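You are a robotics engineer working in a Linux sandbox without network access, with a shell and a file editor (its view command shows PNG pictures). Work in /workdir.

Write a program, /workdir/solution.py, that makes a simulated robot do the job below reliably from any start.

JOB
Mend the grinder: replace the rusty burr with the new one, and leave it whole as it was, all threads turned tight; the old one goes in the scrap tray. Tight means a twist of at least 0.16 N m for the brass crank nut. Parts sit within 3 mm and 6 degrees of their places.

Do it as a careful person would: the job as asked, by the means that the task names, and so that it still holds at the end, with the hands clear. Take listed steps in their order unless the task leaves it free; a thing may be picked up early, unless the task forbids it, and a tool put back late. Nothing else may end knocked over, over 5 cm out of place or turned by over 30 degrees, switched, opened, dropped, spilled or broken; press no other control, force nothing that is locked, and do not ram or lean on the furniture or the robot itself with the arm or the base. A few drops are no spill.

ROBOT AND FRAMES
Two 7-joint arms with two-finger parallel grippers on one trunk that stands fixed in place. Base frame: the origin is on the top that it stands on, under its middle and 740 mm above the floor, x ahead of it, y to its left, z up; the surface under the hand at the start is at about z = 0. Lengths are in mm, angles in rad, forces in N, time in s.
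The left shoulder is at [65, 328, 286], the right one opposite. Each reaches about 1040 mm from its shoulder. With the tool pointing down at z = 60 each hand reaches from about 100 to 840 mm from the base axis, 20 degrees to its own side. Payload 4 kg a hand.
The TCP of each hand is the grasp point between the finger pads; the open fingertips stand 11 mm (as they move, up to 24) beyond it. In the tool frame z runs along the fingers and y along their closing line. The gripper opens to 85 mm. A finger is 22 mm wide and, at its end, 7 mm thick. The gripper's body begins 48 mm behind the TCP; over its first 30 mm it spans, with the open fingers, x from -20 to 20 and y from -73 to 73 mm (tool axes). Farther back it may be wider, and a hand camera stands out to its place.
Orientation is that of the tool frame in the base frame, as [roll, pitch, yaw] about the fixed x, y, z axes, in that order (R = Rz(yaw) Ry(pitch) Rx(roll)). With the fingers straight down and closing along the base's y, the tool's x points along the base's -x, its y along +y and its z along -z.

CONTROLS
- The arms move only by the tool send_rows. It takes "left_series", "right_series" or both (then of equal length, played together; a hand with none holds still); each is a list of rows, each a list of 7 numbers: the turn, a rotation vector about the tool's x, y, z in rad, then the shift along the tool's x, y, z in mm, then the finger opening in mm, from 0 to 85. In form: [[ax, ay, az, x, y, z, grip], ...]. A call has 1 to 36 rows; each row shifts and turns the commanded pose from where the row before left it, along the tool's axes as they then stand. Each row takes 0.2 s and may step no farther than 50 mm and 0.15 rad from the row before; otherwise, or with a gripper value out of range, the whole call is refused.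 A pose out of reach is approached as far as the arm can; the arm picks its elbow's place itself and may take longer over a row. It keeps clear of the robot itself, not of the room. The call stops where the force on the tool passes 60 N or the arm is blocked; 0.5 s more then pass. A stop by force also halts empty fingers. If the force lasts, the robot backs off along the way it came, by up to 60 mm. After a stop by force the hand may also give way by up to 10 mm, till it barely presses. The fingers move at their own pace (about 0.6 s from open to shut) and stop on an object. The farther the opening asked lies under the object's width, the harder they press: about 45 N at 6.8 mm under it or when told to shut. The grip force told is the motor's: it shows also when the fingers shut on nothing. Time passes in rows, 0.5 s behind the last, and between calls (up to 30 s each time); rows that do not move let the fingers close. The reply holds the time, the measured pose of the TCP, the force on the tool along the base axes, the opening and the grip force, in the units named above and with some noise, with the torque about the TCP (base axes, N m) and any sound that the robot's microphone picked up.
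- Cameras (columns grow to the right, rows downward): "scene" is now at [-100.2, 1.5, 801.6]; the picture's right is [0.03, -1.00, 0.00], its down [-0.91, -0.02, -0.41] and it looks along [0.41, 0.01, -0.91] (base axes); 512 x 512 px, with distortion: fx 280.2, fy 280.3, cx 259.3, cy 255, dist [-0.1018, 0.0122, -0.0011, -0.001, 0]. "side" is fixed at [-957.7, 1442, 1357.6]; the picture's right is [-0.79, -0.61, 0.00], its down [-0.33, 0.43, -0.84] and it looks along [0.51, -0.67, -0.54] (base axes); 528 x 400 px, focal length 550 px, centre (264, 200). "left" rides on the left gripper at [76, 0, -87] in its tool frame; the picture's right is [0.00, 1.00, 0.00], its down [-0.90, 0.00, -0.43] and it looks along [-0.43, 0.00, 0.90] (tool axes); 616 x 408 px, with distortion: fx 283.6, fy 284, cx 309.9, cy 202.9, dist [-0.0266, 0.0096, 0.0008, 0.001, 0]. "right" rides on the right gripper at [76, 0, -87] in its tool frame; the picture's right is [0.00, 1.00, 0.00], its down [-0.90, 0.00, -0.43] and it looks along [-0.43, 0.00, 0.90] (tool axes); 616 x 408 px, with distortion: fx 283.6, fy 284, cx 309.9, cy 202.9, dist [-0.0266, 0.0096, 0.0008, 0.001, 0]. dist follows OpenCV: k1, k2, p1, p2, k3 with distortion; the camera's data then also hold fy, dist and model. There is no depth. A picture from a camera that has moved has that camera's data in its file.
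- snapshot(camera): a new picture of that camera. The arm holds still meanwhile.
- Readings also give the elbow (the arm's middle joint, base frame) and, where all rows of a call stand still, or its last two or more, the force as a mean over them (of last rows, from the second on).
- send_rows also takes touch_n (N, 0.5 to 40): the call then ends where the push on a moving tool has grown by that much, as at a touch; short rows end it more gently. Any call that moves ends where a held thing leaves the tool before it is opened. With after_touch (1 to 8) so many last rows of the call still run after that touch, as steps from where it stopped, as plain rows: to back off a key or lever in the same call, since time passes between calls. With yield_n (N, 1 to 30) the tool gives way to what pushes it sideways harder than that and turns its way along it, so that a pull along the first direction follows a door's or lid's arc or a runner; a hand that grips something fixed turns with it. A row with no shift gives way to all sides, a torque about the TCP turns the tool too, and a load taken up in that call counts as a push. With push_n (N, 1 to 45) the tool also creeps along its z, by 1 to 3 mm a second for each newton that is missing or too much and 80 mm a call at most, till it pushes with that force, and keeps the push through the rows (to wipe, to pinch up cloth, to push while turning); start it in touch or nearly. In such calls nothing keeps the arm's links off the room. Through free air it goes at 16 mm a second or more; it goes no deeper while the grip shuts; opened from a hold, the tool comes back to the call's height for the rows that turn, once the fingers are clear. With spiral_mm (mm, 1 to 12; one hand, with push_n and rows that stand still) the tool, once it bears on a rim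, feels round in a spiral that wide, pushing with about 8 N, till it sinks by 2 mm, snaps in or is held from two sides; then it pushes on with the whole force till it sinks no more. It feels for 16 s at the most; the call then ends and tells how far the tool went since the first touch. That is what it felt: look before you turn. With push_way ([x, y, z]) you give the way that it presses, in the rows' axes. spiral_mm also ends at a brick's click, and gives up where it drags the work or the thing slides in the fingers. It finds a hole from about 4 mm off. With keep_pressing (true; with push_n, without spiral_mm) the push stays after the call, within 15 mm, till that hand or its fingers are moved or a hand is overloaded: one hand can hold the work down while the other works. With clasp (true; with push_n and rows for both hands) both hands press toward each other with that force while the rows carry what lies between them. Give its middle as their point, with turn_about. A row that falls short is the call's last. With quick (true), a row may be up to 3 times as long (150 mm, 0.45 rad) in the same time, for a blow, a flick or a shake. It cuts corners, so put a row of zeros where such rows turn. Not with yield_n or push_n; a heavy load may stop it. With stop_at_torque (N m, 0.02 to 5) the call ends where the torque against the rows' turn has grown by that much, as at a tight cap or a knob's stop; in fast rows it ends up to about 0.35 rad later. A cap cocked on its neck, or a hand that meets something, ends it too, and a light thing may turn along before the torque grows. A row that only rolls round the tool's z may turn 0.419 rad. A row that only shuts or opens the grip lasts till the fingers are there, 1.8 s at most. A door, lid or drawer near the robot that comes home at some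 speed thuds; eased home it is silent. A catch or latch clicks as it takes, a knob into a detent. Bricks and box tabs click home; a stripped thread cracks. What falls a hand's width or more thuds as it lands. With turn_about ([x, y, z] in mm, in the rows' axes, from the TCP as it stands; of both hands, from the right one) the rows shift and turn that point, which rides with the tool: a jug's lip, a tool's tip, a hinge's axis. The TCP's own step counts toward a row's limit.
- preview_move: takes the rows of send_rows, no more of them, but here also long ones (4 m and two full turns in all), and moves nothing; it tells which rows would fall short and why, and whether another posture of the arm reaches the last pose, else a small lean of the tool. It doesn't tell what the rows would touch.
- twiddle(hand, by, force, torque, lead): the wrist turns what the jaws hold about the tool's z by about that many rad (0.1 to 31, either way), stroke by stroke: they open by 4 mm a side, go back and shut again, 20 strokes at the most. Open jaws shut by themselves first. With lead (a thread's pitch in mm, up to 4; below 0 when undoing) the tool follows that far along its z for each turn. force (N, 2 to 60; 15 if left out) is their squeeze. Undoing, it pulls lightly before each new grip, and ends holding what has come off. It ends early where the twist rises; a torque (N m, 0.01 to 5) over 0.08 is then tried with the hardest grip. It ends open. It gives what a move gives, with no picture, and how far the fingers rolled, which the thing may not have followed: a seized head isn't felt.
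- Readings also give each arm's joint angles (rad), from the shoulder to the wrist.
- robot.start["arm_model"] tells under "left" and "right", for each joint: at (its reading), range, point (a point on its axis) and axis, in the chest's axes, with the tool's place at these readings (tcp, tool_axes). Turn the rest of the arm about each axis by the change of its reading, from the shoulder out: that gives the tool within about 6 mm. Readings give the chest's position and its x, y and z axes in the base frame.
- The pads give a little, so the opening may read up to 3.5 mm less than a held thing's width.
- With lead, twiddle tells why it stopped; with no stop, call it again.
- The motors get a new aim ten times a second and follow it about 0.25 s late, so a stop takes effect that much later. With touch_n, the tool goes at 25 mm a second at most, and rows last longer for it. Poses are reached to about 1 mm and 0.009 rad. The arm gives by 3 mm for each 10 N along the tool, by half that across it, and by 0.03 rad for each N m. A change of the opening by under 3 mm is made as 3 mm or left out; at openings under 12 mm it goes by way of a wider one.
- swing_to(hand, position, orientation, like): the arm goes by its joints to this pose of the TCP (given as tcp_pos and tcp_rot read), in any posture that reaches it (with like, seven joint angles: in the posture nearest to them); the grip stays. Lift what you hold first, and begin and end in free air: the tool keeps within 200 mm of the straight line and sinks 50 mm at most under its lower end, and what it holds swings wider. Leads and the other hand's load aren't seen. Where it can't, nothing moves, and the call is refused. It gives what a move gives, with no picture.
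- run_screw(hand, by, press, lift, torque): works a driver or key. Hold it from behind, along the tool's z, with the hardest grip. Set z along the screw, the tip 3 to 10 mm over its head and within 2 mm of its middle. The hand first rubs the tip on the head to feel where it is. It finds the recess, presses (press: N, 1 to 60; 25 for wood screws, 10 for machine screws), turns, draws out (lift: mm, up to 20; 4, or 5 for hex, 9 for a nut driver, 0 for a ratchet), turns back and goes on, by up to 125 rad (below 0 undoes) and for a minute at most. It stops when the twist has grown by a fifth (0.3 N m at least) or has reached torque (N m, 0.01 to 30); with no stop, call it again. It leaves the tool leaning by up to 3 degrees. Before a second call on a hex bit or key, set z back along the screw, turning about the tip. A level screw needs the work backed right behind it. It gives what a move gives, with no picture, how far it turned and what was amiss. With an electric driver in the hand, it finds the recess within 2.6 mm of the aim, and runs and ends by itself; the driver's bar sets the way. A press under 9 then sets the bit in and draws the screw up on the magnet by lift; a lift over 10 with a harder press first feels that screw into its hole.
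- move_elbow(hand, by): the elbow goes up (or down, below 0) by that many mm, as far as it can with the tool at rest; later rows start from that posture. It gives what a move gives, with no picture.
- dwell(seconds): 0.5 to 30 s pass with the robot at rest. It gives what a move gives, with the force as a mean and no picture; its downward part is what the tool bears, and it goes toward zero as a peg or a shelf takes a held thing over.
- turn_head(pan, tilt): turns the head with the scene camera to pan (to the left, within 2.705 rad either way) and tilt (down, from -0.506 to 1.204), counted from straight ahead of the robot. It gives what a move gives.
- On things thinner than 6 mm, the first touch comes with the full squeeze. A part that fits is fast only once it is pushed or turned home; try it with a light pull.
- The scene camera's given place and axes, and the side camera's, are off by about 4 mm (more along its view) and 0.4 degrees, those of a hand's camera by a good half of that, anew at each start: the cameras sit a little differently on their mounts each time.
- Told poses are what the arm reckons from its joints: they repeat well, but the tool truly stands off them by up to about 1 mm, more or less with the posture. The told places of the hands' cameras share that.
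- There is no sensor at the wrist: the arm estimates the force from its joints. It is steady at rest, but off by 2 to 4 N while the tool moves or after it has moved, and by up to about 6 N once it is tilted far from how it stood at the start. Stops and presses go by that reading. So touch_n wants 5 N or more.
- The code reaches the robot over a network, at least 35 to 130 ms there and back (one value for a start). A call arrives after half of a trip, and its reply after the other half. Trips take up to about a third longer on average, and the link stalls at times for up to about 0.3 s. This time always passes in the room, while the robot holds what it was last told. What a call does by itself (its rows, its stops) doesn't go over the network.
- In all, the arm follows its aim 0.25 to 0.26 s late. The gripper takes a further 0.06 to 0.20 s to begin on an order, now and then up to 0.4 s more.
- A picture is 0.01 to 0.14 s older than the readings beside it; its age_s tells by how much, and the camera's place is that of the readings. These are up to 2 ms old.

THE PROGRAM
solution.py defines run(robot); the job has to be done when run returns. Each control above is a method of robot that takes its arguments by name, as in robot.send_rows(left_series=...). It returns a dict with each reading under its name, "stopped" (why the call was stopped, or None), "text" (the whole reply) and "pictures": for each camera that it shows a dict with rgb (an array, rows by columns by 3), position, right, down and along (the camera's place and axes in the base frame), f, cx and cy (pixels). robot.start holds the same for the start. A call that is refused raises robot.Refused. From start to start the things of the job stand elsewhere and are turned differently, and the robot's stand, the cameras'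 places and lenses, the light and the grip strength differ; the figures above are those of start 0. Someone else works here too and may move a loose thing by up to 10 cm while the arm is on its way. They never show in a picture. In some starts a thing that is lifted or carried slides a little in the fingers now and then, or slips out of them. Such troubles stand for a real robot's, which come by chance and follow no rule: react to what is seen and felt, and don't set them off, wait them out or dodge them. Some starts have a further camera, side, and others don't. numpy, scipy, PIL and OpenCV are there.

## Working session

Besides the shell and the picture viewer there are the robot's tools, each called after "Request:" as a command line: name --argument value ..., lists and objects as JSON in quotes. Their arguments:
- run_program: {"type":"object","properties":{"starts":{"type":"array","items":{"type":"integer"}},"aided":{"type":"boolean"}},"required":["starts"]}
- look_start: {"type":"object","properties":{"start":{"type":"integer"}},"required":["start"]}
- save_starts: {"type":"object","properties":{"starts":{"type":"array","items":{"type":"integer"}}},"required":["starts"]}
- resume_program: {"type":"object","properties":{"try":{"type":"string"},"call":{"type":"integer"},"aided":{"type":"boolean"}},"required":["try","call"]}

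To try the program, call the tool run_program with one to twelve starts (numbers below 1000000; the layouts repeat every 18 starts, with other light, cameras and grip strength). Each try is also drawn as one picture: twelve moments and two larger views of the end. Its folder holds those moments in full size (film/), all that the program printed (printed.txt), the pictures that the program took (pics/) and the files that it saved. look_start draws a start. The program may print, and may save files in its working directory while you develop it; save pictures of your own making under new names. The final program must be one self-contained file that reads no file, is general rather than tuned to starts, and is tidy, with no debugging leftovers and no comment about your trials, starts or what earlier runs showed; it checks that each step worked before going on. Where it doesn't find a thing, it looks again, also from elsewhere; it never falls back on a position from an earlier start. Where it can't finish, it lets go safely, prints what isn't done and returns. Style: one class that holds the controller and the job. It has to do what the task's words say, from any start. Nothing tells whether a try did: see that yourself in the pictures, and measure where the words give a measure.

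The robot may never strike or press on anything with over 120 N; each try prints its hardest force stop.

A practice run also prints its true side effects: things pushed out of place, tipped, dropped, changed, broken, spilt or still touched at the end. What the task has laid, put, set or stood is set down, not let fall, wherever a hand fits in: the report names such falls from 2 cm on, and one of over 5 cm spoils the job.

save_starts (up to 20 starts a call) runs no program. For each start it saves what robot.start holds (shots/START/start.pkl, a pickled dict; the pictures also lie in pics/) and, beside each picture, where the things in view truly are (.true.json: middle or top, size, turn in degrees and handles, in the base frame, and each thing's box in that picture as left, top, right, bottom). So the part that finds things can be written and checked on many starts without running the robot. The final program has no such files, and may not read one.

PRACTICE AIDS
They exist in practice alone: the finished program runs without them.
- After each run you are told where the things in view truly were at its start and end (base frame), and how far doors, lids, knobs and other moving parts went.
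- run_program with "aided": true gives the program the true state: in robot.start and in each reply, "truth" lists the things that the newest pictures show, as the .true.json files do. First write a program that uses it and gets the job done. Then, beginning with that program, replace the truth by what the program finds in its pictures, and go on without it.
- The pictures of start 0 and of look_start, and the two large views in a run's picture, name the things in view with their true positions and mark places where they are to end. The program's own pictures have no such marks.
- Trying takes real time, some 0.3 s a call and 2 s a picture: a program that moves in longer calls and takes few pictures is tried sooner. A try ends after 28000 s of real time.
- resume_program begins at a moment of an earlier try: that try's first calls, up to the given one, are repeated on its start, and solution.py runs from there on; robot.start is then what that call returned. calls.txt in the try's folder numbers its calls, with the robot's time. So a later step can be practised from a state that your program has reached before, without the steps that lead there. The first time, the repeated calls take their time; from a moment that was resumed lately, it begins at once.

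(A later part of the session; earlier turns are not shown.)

View /tmp/m1.png

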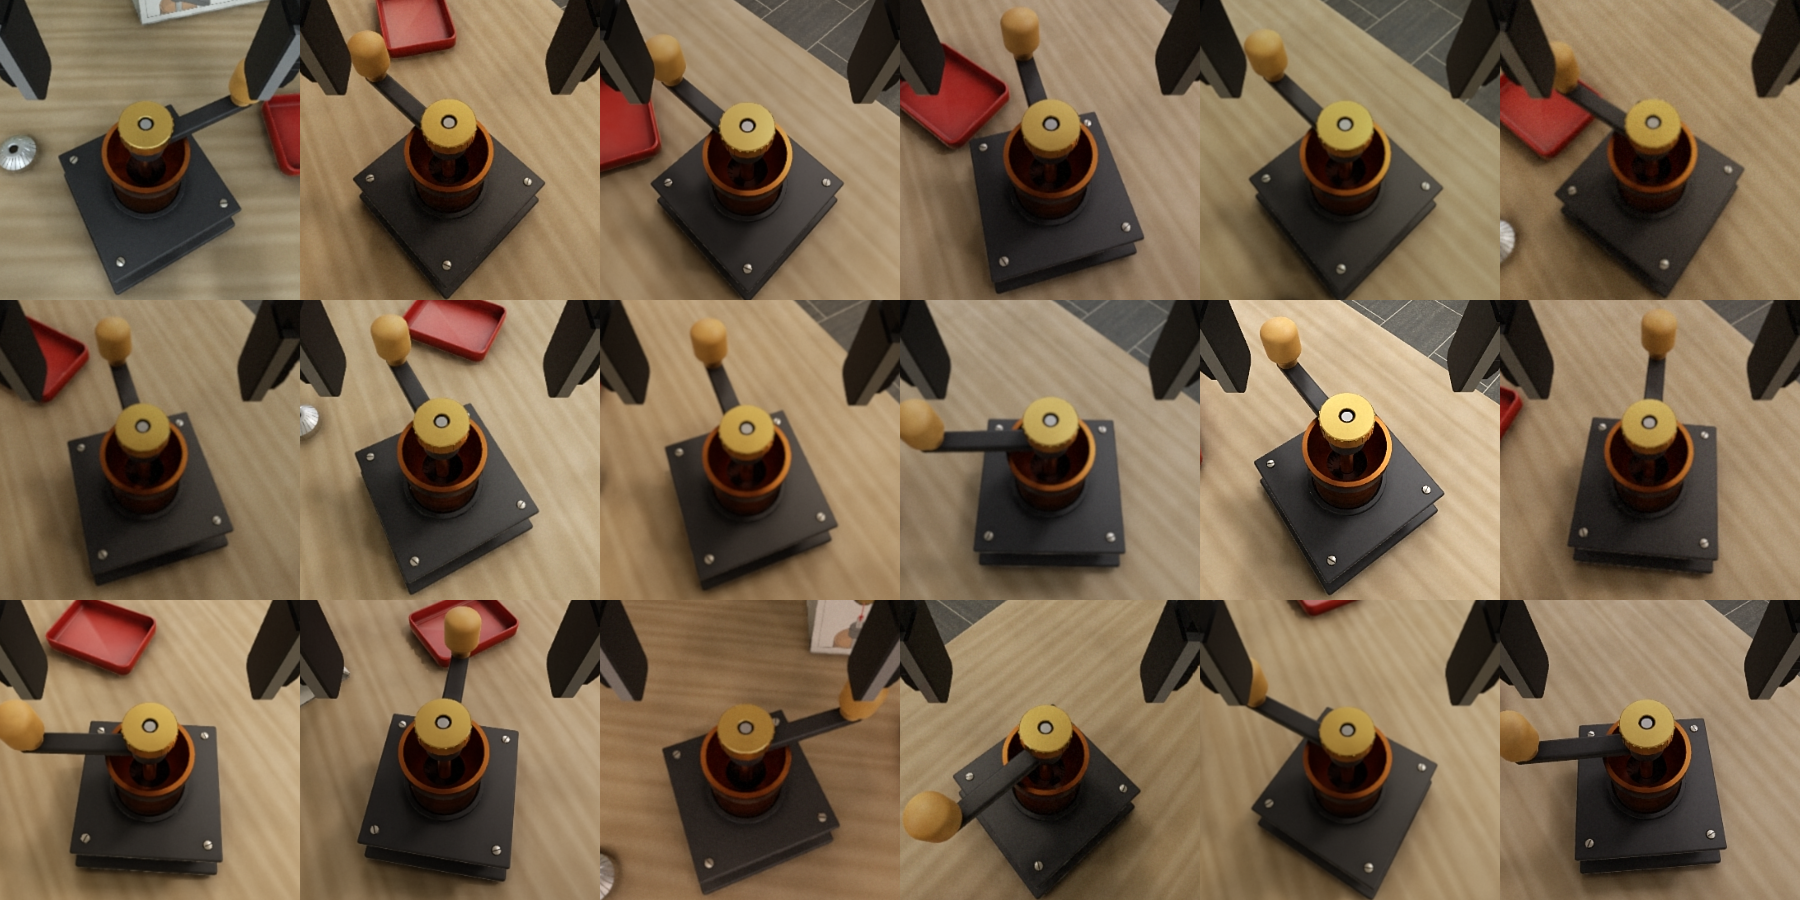

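```bash
cd /workdir; ls; ls dev runs; cat dev/base.py dev/base2.py dev/kin.py dev/cam.py
```

```text
dev
pics
runs
shots
solution.py
start0
dev:
base.py
base2.py
cam.py
e1.py
e2.py
e3.py
e4.py
e5.py
e6.py
e7.py
e8.py
kin.py
mont.py

runs:
002_start14
003_start1
004_start1
005_start1
006_start0
006_start1
007_start1
008_start1
009_start1
010_start2
011_start2
012_start2
013_start18
013_start19
013_start20
013_start21
013_start22
013_start23
013_start24
013_start25
013_start26
014_start27
014_start28
014_start29
014_start30
014_start31
014_start32
014_start33
014_start34
014_start35
import numpy as np, cv2, pickle
from scipy.spatial.transform import Rotation as Rot

def down(yaw=0.0, tilt=0.0):
    """tool pointing down; yaw 0: camera on the robot's side. tilt>0 leans fingers away from camera side"""
    return Rot.from_euler('z', yaw).as_matrix() @ np.diag([-1.0, 1.0, -1.0]) @ Rot.from_euler('y', -tilt).as_matrix()

class B:
    def __init__(s, robot):
        s.r = robot; s.last = robot.start; s.n = 0
        s.cmd = {h: s.pose(h) for h in ('left', 'right')}
        s.grip = {h: min(85.0, s.last[h + '_gripper_width']) for h in ('left', 'right')}
        s.truth = {}
        s.note(robot.start)
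    def note(s, r):
        if 'left_tcp_pos' in r: s.last = r
        t = r.get('truth')
        if t:
            for o in (t['things'] if isinstance(t, dict) else t):
                if 'centre' in o: s.truth[o['name']] = o
        return r
    def pose(s, h):
        return np.array(s.last[h + '_tcp_pos'], float), Rot.from_euler('xyz', s.last[h + '_tcp_rot']).as_matrix()
    def show(s, h, tag=''):
        r = s.last
        print(tag, 't', r['time_s'], h, r[h + '_tcp_pos'], r[h + '_tcp_rot'], 'F', r[h + '_ft_force'], 'T', r[h + '_torque'], 'w', r[h + '_gripper_width'], 'g', r[h + '_grip_force'], 'q', r[h + '_joint angles'], 'stop', r['stopped'])
    def rows(s, h, p, R, step=40, turn=0.14, start=None):
        p0, R0 = start or s.pose(h)
        rv = Rot.from_matrix(R0.T @ R).as_rotvec()
        n = int(max(1, np.ceil(np.linalg.norm(p - p0) / step), np.ceil(np.linalg.norm(rv) / turn)))
        out = []
        for i in range(n):
            Ri = R0 @ Rot.from_rotvec(rv * i / n).as_matrix()
            out.append([*(rv / n), *(Ri.T @ (p - p0) / n), s.grip[h]])
        return [[float(v) for v in r] for r in out]
    def move(s, h, p, R=None, step=40, turn=0.14, **kw):
        p = np.array(p, float)
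        if R is None: R = s.pose(h)[1]
        rows = s.rows(h, p, R, step, turn)
        for i in range(0, len(rows), 36):
            r = s.note(s.r.send_rows(**{h + '_series': rows[i:i + 36]}, **kw))
            if r['stopped']: break
        return r
    def setgrip(s, h, w):
        s.grip[h] = float(w)
        return s.note(s.r.send_rows(**{h + '_series': [[0, 0, 0, 0, 0, 0, float(w)]]}))
    def snap(s, cam, tag=''):
        r = s.note(s.r.snapshot(camera=cam))
        p = r['pictures'][cam]
        pickle.dump((p, {k: v for k, v in r.items() if k != 'pictures'}), open(f'snap_{s.n:02d}_{tag}.pkl', 'wb'))
        cv2.imwrite(f'snap_{s.n:02d}_{tag}.png', p['rgb'][:, :, ::-1])
        s.n += 1
        return p
    def campose(s, target, dist, yaw, elev):
        """tool pose with the camera looking at target from dist, looking elev below level, toward heading yaw"""
        R = down(yaw, np.pi / 2 - elev - 0.4456)
        al = R @ np.array([-0.431, 0, 0.902])
        c = np.array(target, float) - al * dist
        return c - R @ np.array([76, 0, -87.0]), R
    def tr(s, *names):
        for n, o in s.truth.items():
            if any(k in n for k in names): print('   ', n, o['centre'], o['yaw'], o['tilt'], o['foot_top_z'])
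    def text(s, h):
        for l in s.last['text'].split('\n'):
            if not l.startswith(('left_', 'right_', 'chest', 'head', 'time')): print('   |', l)
def ext(w):
    return 24 - 57.15 * (1 - np.sqrt(1 - ((w / 2 - 5.9) / 57.15) ** 2))
class M(B):
    """tracks the commanded pose as (p, yaw, tilt)"""
    def __init__(s, robot):
        super().__init__(robot); s.a = {}
        for h in ('left', 'right'): s.sync(h, 0.0)
    def sync(s, h, near=None):
        p, R = s.pose(h)
        if near is None: near = s.a[h][2]
        yaw = np.arctan2(-R[0, 1], R[1, 1]); yaw += 2 * np.pi * np.round((near - yaw) / 2 / np.pi)
        d = R[:, 2]; tilt = np.arctan2(d[0] * np.cos(yaw) + d[1] * np.sin(yaw), -d[2])
        s.a[h] = (p, R, yaw, tilt)
    def go(s, h, p, yaw=None, tilt=None, step=40, turn=0.14, still=0, **kw):
        p0, R0, y0, t0 = s.a[h]; p = np.array(p, float)
        yaw = y0 if yaw is None else yaw; tilt = t0 if tilt is None else tilt
        n = int(max(1, np.ceil(np.linalg.norm(p - p0) / step), np.ceil(np.hypot(yaw - y0, tilt - t0) / turn)))
        rows = []; Rp = R0
        for i in range(1, n + 1):
            R = down(y0 + (yaw - y0) * i / n, t0 + (tilt - t0) * i / n)
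            rows.append([float(v) for v in (*Rot.from_matrix(Rp.T @ R).as_rotvec(), *(Rp.T @ (p - p0) / n), s.grip[h])]); Rp = R
        rows += [[0, 0, 0, 0, 0, 0, s.grip[h]]] * still
        for i in range(0, len(rows), 36):
            r = s.note(s.r.send_rows(**{h + '_series': rows[i:i + 36]}, **kw))
            if r['stopped']:
                s.sync(h, yaw); return r
        s.a[h] = (p, Rp, yaw, tilt)
        return r
    def err(s, h, p, yaw, tilt):
        q, R = s.pose(h)
        return np.array(p) - q, Rot.from_matrix(down(yaw, tilt) @ R.T).as_rotvec()
    def settle(s, h, p, yaw, tilt, n=3, verbose=False):
        for i in range(n):
            e, w = s.err(h, p, yaw, tilt)
            if verbose: print('      settle', np.round(e, 2), np.round(w, 4))
            if np.linalg.norm(e) < 0.25 and np.linalg.norm(w) < 0.003: break
            R = s.a[h][1]
            s.note(s.r.send_rows(**{h + '_series': [[float(v) for v in (*(R.T @ w), *(R.T @ e), s.grip[h])]]}))
        else:
            if verbose: print('      settle end', *[np.round(v, 3) for v in s.err(h, p, yaw, tilt)])
    def brief(s, h, tag, *names):
        r = s.last
        print(tag, r['time_s'], r[h + '_tcp_pos'], 'F', r[h + '_ft_force'], 'w', r[h + '_gripper_width'], r[h + '_grip_force'], 'STOP' if r['stopped'] else '', [(o['centre'], o['yaw'], o['tilt']) for n, o in s.truth.items() if any(k in n for k in names)])
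def fk(start, hand, q):
    m = start['arm_model'][hand]
    R = np.array(start['chest axes'], float).T; t = np.array(start['chest position'], float); pts = []
    for p, a, d in zip(np.array(m['point']), np.array(m['axis']), np.array(q) - m['at']):
        pts.append(R @ p + t)
        T = Rot.from_rotvec(a / np.linalg.norm(a) * d).as_matrix()
        t = t + R @ (p - T @ p); R = R @ T
    return np.array(pts), R @ m['tcp'] + t, R @ np.array(m['tool_axes']).T
import numpy as np, cv2, pickle
def proj(p, X):
    X = np.asarray(X, float) - p['position']
    z = X @ p['along']; x = X @ p['right'] / z; y = X @ p['down'] / z
    k1, k2, p1, p2, k3 = p.get('dist', np.zeros(5)); r2 = x * x + y * y
    g = 1 + k1 * r2 + k2 * r2 * r2 + k3 * r2 ** 3
    u = p['f'] * (x * g + 2 * p1 * x * y + p2 * (r2 + 2 * x * x)) + p['cx']
    v = p.get('fy', p['f']) * (y * g + p1 * (r2 + 2 * y * y) + 2 * p2 * x * y) + p['cy']
    return np.stack([u, v], -1)
def rect(p, xs, ys, z):
    X = np.stack(np.broadcast_arrays(xs[:, None], ys[None, :], z), -1)
    uv = proj(p, X).astype(np.float32)
    return cv2.remap(p['rgb'], uv[..., 0], uv[..., 1], cv2.INTER_CUBIC)
```

```bash
cd /workdir; cat dev/e8.py dev/mont.py; ls runs/013_start18 runs/013_start18/pics; python3 -c "
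import pickle
t=pickle.load(open('runs/013_start18/truth.pkl','rb'))
print(type(t))
for k,v in t.items(): print(k,v)
"
```

```text
def run(robot):
    b = M(robot); Z = np.array([0, 0, 1.0])
    for hh, s in (('left', 1), ('right', -1)):
        q = [0.15, 0.0, 0, 1.2, 0, 1.94, 1.57]; _, p, R = fk(robot.start, hh, q)
        try:
            r = b.note(robot.swing_to(hand=hh, position=p.tolist(), orientation=Rot.from_matrix(R).as_euler('xyz').tolist(), like=q))
        except robot.Refused as e: print('REFUSED', hh, e); return
        b.sync(hh, s * 1.57); print(hh, r['time_s'], np.round(r[hh + '_joint angles'], 1), r['stopped'])
    b.note(robot.turn_head(pan=0, tilt=1.0)); b.snap('scene', 'scene')
    G = np.array(b.truth['spice grinder body']['centre']) * [1, 1, 0]
    h, s = ('left', 1) if G[1] > 30 else ('right', -1)
    az = np.arctan2(G[1] - 328 * s, G[0] - 65); y0 = az + s * np.pi
    b.go(h, G + 300 * Z, y0 - s * 2.1, 0); b.snap(h, 'g')
    for k in (-1, 0, 1):
        b.go(h, G + 220 * Z, y0 + s * 2.1 * k, 0); b.snap(h, 'g'); print(np.round(b.last[h + '_joint angles'], 1))
    b.go(h, G + 300 * Z, y0, 0); b.snap(h, 'g')
    N = np.array(b.truth['new burr']['centre']) * [1, 1, 0]
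    b.go(h, N + 300 * Z); b.snap(h, 'n')
    pickle.dump(b.truth, open('truth.pkl', 'wb'))
import cv2,numpy as np,glob,sys
d=sys.argv[1]; pat=sys.argv[2] if len(sys.argv)>2 else 'snap*.png'; cols=int(sys.argv[3]) if len(sys.argv)>3 else 3
f=sorted(glob.glob(d+'/'+pat))
if len(sys.argv)>4: f=[f[int(i)] for i in sys.argv[4].split(',')]
ims=[]
for x in f:
    i=cv2.imread(x)
    if i.shape[1]==616: i=i[::-1,::-1].copy()
    i=cv2.resize(i,(616,408)); cv2.putText(i,x.split('/')[-1],(4,400),0,0.5,(0,255,255),1); ims.append(i)
while len(ims)%cols: ims.append(ims[0]*0)
cv2.imwrite('/tmp/m1.png',np.vstack([np.hstack(ims[i:i+cols]) for i in range(0,len(ims),cols)]))
runs/013_start18:
calls.txt
film
film.png
pics
printed.txt
snap_00_scene.pkl
snap_00_scene.png
snap_01_g.pkl
snap_01_g.png
snap_02_g.pkl
snap_02_g.png
snap_03_g.pkl
snap_03_g.png
snap_04_g.pkl
snap_04_g.png
snap_05_g.pkl
snap_05_g.png
snap_06_n.pkl
snap_06_n.png
solution.py
truth.pkl

runs/013_start18/pics:
000_left.json
000_left.png
000_right.json
000_right.png
000_scene.json
000_scene.png
000_side.json
000_side.png
005_scene.json
005_scene.png
007_left.json
007_left.png
009_left.json
009_left.png
012_left.json
012_left.png
014_left.json
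014_left.png
017_left.json
017_left.png
019_left.json
019_left.png
<class 'dict'>
spice grinder body {'name': 'spice grinder body', 'centre': [184.0, 84.0, 86.0], 'size': [136.0, 136.0, 172.0], 'yaw': -66.0, 'tilt': 0, 'foot_top_z': [0.0, 172.0]}
new burr {'name': 'new burr', 'centre': [249.0, 229.0, 11.0], 'size': [44.0, 44.0, 22.0], 'yaw': -115.0, 'tilt': 0, 'foot_top_z': [0.0, 22.0]}
copper hopper {'name': 'copper hopper', 'centre': [184.0, 84.0, 105.0], 'size': [58.0, 58.0, 66.0], 'yaw': -66.0, 'tilt': 0, 'foot_top_z': [72.0, 138.0]}
grinder crank {'name': 'grinder crank', 'centre': [199.0, 49.0, 162.0], 'size': [96.0, 24.0, 40.0], 'yaw': -66.0, 'tilt': 4, 'foot_top_z': [139.0, 185.0]}
brass crank nut {'name': 'brass crank nut', 'centre': [184.0, 84.0, 166.0], 'size': [30.0, 30.0, 15.0], 'yaw': -66.0, 'tilt': 0, 'foot_top_z': [158.0, 173.0]}
rusty burr {'name': 'rusty burr', 'centre': [184.0, 84.0, 86.0], 'size': [44.0, 44.0, 22.0], 'yaw': -66.0, 'tilt': 0, 'foot_top_z': [75.0, 97.0]}
spice grinder leaflet {'name': 'spice grinder leaflet', 'centre': [588.0, -113.0, 133.0], 'size': [420.0, 193.0, 265.0], 'yaw': -78.0, 'tilt': 0, 'foot_top_z': [0.0, 265.0]}
scrap tray {'name': 'scrap tray', 'centre': [251.0, -134.0, 11.0], 'size': [130.0, 100.0, 22.0], 'yaw': -89.0, 'tilt': 0, 'foot_top_z': [0.0, 22.0]}
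```

View /workdir/start0/pics/000_scene.png

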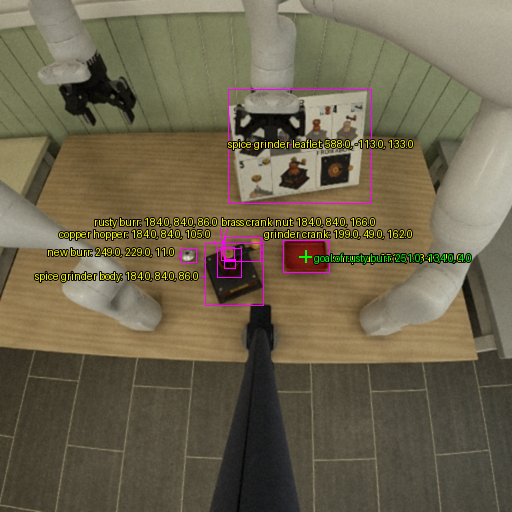

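```bash
cd /workdir; cat > dev/data.py <<'EOF'
import glob, pickle, numpy as np
def runs():
    d = sorted(glob.glob('/workdir/runs/013_start*') + glob.glob('/workdir/runs/014_start*'), key=lambda s: int(s.split('start')[1]))
    return d
def load(d, k):
    f = glob.glob(f'{d}/snap_{k:02d}_*.pkl')[0]
    return pickle.load(open(f, 'rb'))
def truth(d): return pickle.load(open(d + '/truth.pkl', 'rb'))
EOF
python3 - <<'EOF'
import sys; sys.path.insert(0,'dev')
from data import *; import cv2
ims=[load(d,0)[0]['rgb'][60:420,:,::-1] for d in runs()]
cv2.imwrite('/tmp/m1.png',np.vstack([np.hstack(ims[i:i+3]) for i in range(0,9,3)]))
cv2.imwrite('/tmp/m2.png',np.vstack([np.hstack(ims[i:i+3]) for i in range(9,18,3)]))
p=load(runs()[0],0)[0]
print({k:v for k,v in p.items() if k!='rgb'})
for d in runs(): print(np.round(load(d,0)[0]['position']),end=' ')
EOF
```

```text
{'position': array([-8.970e+01,  1.000e-01,  8.115e+02]), 'right': array([ 8.e-04, -1.e+00,  0.e+00]), 'down': array([-8.419e-01, -7.000e-04, -5.396e-01]), 'along': array([ 5.396e-01,  4.000e-04, -8.419e-01]), 'f': 263.5, 'cx': 259.3, 'cy': 255.0, 'fy': 263.5, 'dist': array([-0.1018,  0.0122, -0.0011, -0.001 ,  0.    ]), 'model': 'radial', 'age_s': 0.039}
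[-90.   0. 812.] [-90.  -0. 812.] [-90.  -0. 812.] [-90.  -0. 812.] [-90.  -0. 811.] [-90.  -0. 812.] [-90.   0. 812.] [-90.  -0. 812.] [-90.   0. 812.] [-90.  -0. 812.] [-90.   0. 812.] [-90.  -0. 812.] [-90.   0. 812.] [-90.   0. 812.] [-90.  -0. 812.] [-90.  -0. 812.] [-90.   0. 812.] [-90.  -0. 812.] 
```

View /tmp/m1.png

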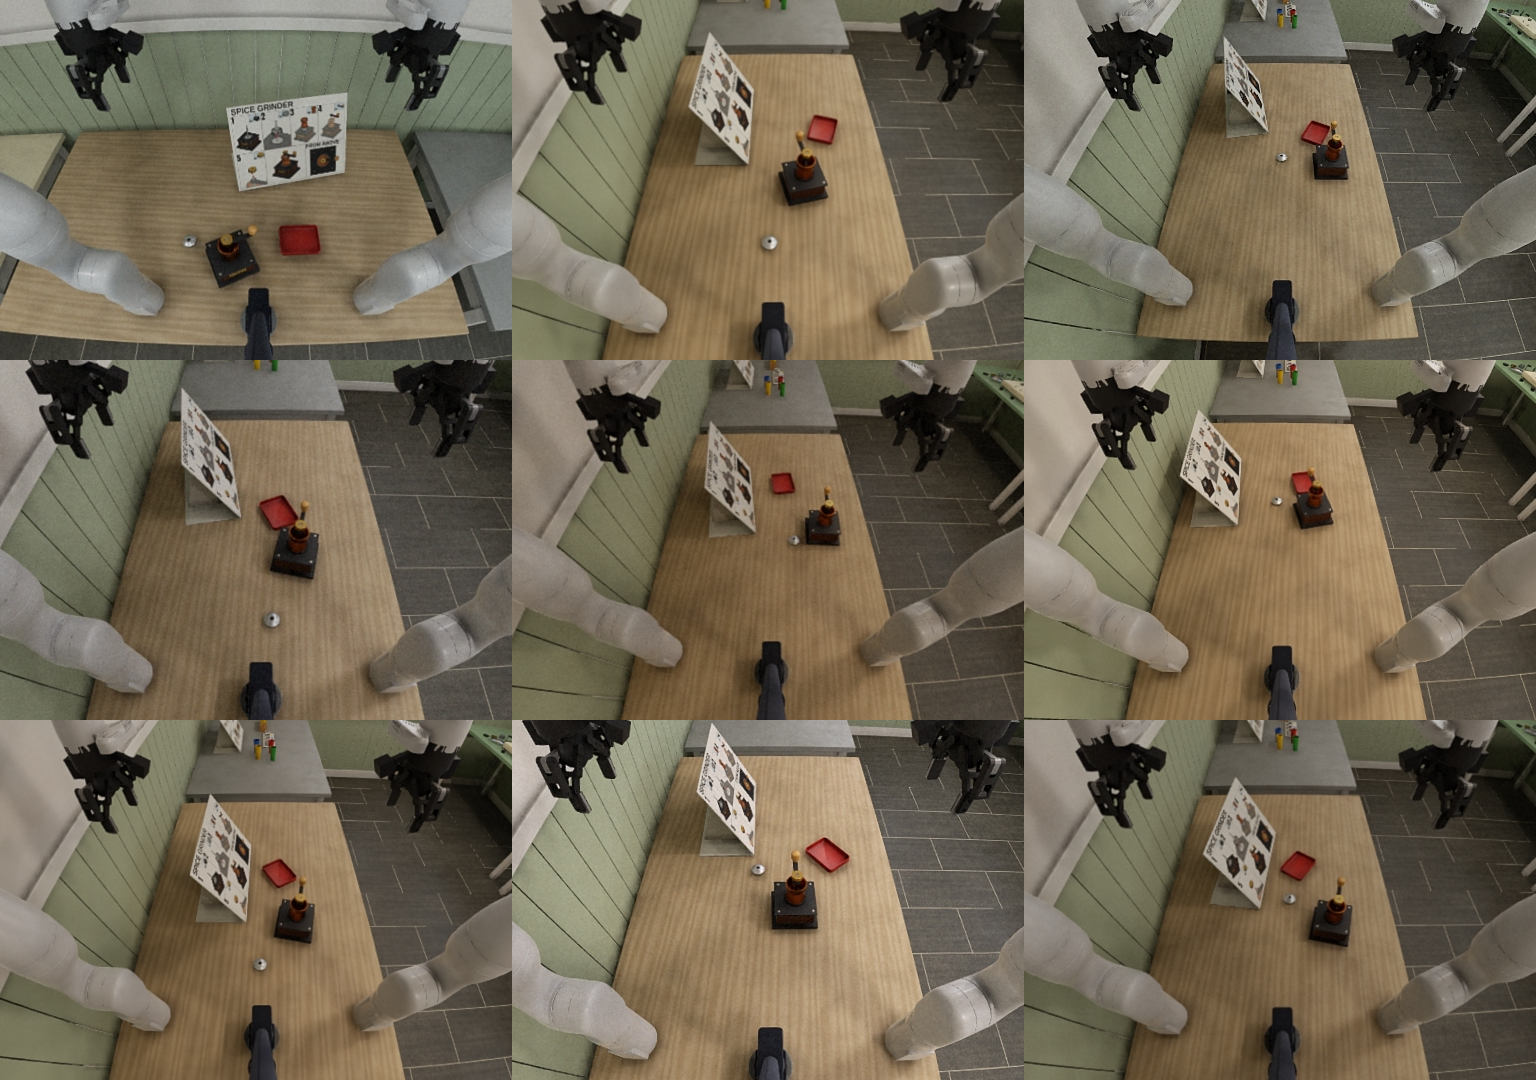

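View /tmp/m2.png

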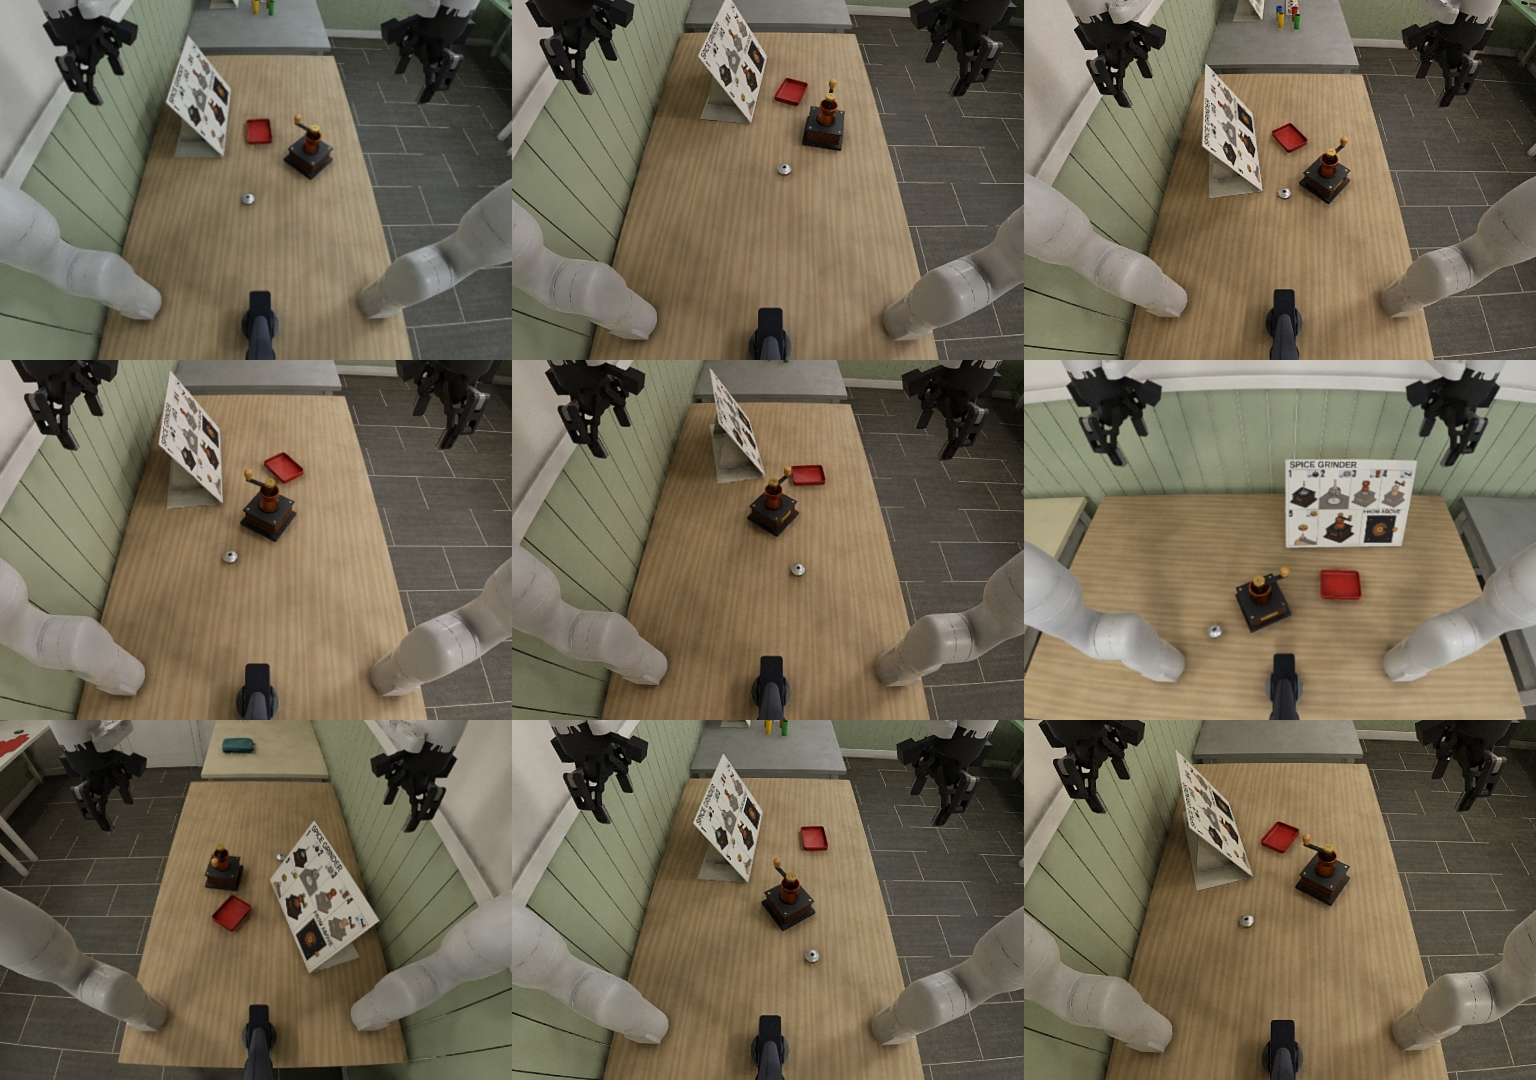

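```bash
cd /workdir; python3 dev/mont.py runs/013_start19 'snap*.png' 3 1,2,3,4,5,6; cp /tmp/m1.png /tmp/m2.png;  ls runs/003_start1/snap*.png runs/004_start1/snap*.png runs/005_start1/snap*.png runs/008_start1/snap*.png runs/009_start1/snap*.png | tr '\n' ' '
```

```text
runs/003_start1/snap_00_above.png runs/003_start1/snap_01_above.png runs/003_start1/snap_02_atnut.png runs/003_start1/snap_03_gripnut.png runs/003_start1/snap_04_end.png runs/004_start1/snap_00_nutup.png runs/004_start1/snap_01_putnut.png runs/004_start1/snap_02_overnut.png runs/004_start1/snap_03_abovecrank.png runs/004_start1/snap_04_atcrank.png runs/004_start1/snap_05_gripcrank.png runs/004_start1/snap_06_crankup.png runs/004_start1/snap_07_putcrank.png runs/004_start1/snap_08_overcrank.png runs/004_start1/snap_09_abovehopper.png runs/004_start1/snap_10_griphopper.png runs/004_start1/snap_11_hopperup.png runs/004_start1/snap_12_puthopper.png runs/004_start1/snap_13_overhopper.png runs/004_start1/snap_14_aboveburr.png runs/004_start1/snap_15_sideburr.png runs/004_start1/snap_16_otherhand.png runs/005_start1/snap_00_overcrank.png runs/005_start1/snap_01_overold.png runs/005_start1/snap_02_overold2.png runs/005_start1/snap_03_atold.png runs/005_start1/snap_04_gripold.png runs/005_start1/snap_05_oldup.png runs/005_start1/snap_06_overtray.png runs/005_start1/snap_07_oldintray.png runs/005_start1/snap_08_overnew.png runs/005_start1/snap_09_atnew.png runs/005_start1/snap_10_newup.png runs/008_start1/snap_00_overcrank.png runs/008_start1/snap_01_overold.png runs/008_start1/snap_02_overold2.png runs/008_start1/snap_03_atold.png runs/008_start1/snap_04_gripold.png runs/008_start1/snap_05_oldup.png runs/008_start1/snap_06_overtray.png runs/008_start1/snap_07_oldintray.png runs/008_start1/snap_08_overnew.png runs/008_start1/snap_09_atnew.png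 runs/008_start1/snap_10_newup.png runs/008_start1/snap_11_newovershaft.png runs/008_start1/snap_12_newseated.png runs/008_start1/snap_13_hopperover.png runs/008_start1/snap_14_atcrank.png runs/008_start1/snap_15_crankgripped.png runs/008_start1/snap_16_crankover.png runs/008_start1/snap_17_crankon.png runs/008_start1/snap_18_nutover.png runs/008_start1/snap_19_nuton.png runs/009_start1/snap_00_hopperover.png runs/009_start1/snap_01_crankover.png runs/009_start1/snap_02_crankover.png runs/009_start1/snap_03_crankover.png runs/009_start1/snap_04_crankover.png runs/009_start1/snap_05_crankover.png 
```

View /tmp/m2.png

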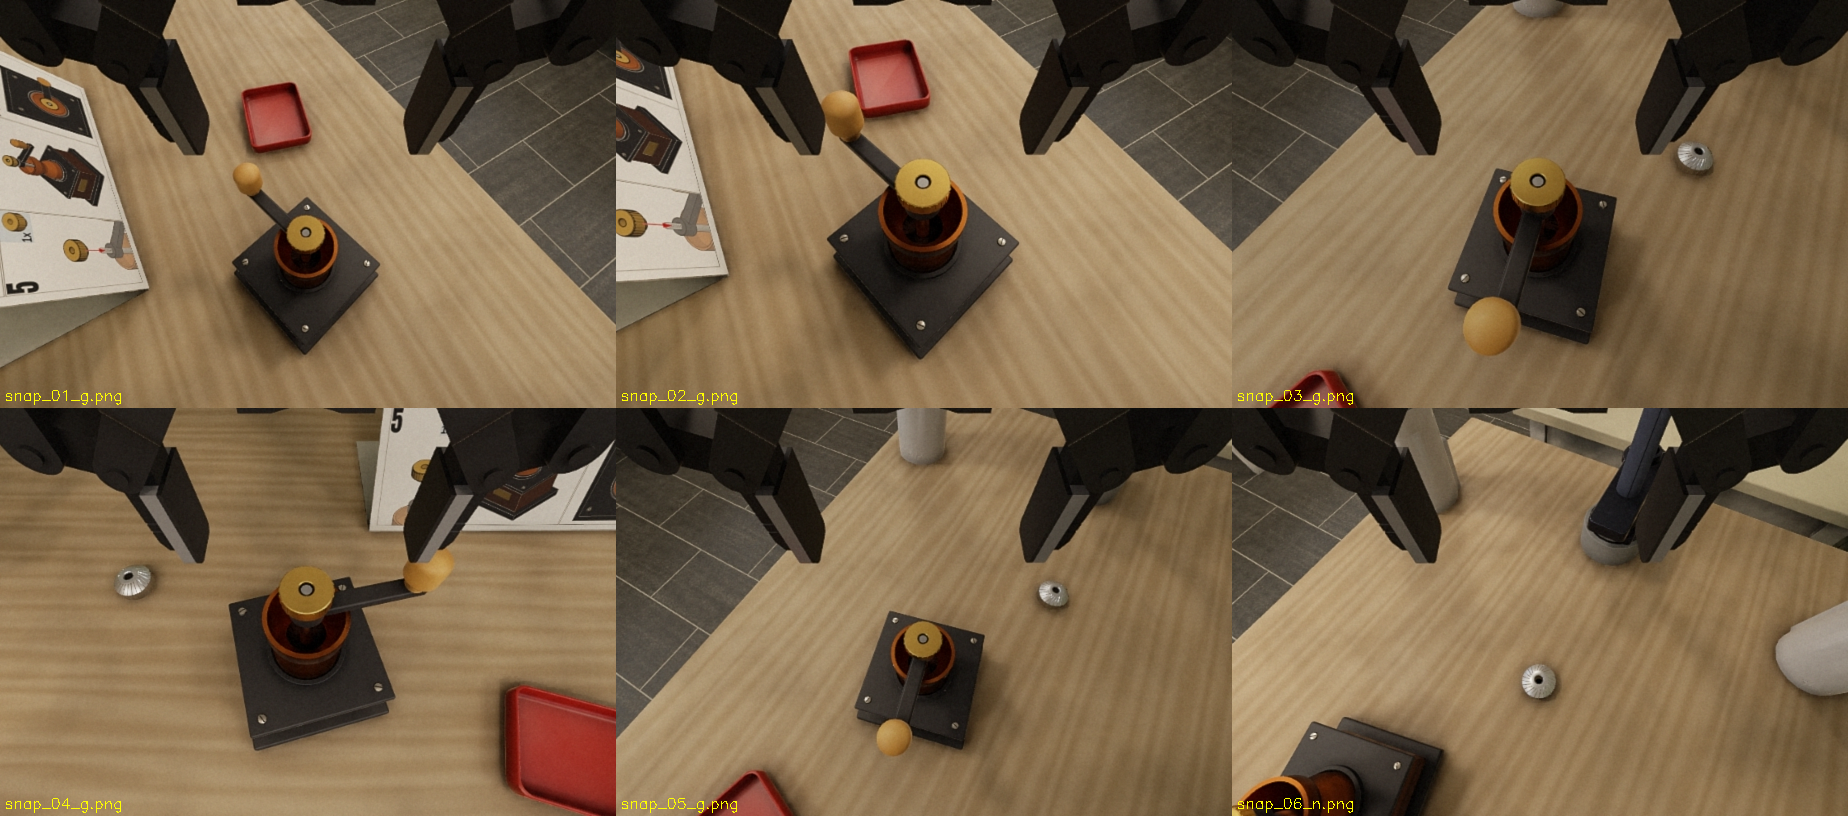

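```bash
cd /workdir; python3 dev/mont.py runs/004_start1 'snap*.png' 3 0,2,3,6,8,9,11,13,14; cp /tmp/m1.png /tmp/m2.png; python3 dev/mont.py runs/008_start1 'snap*.png' 3 1,3,5,8,11,12,13,16,18
```

```text
(no output)
```

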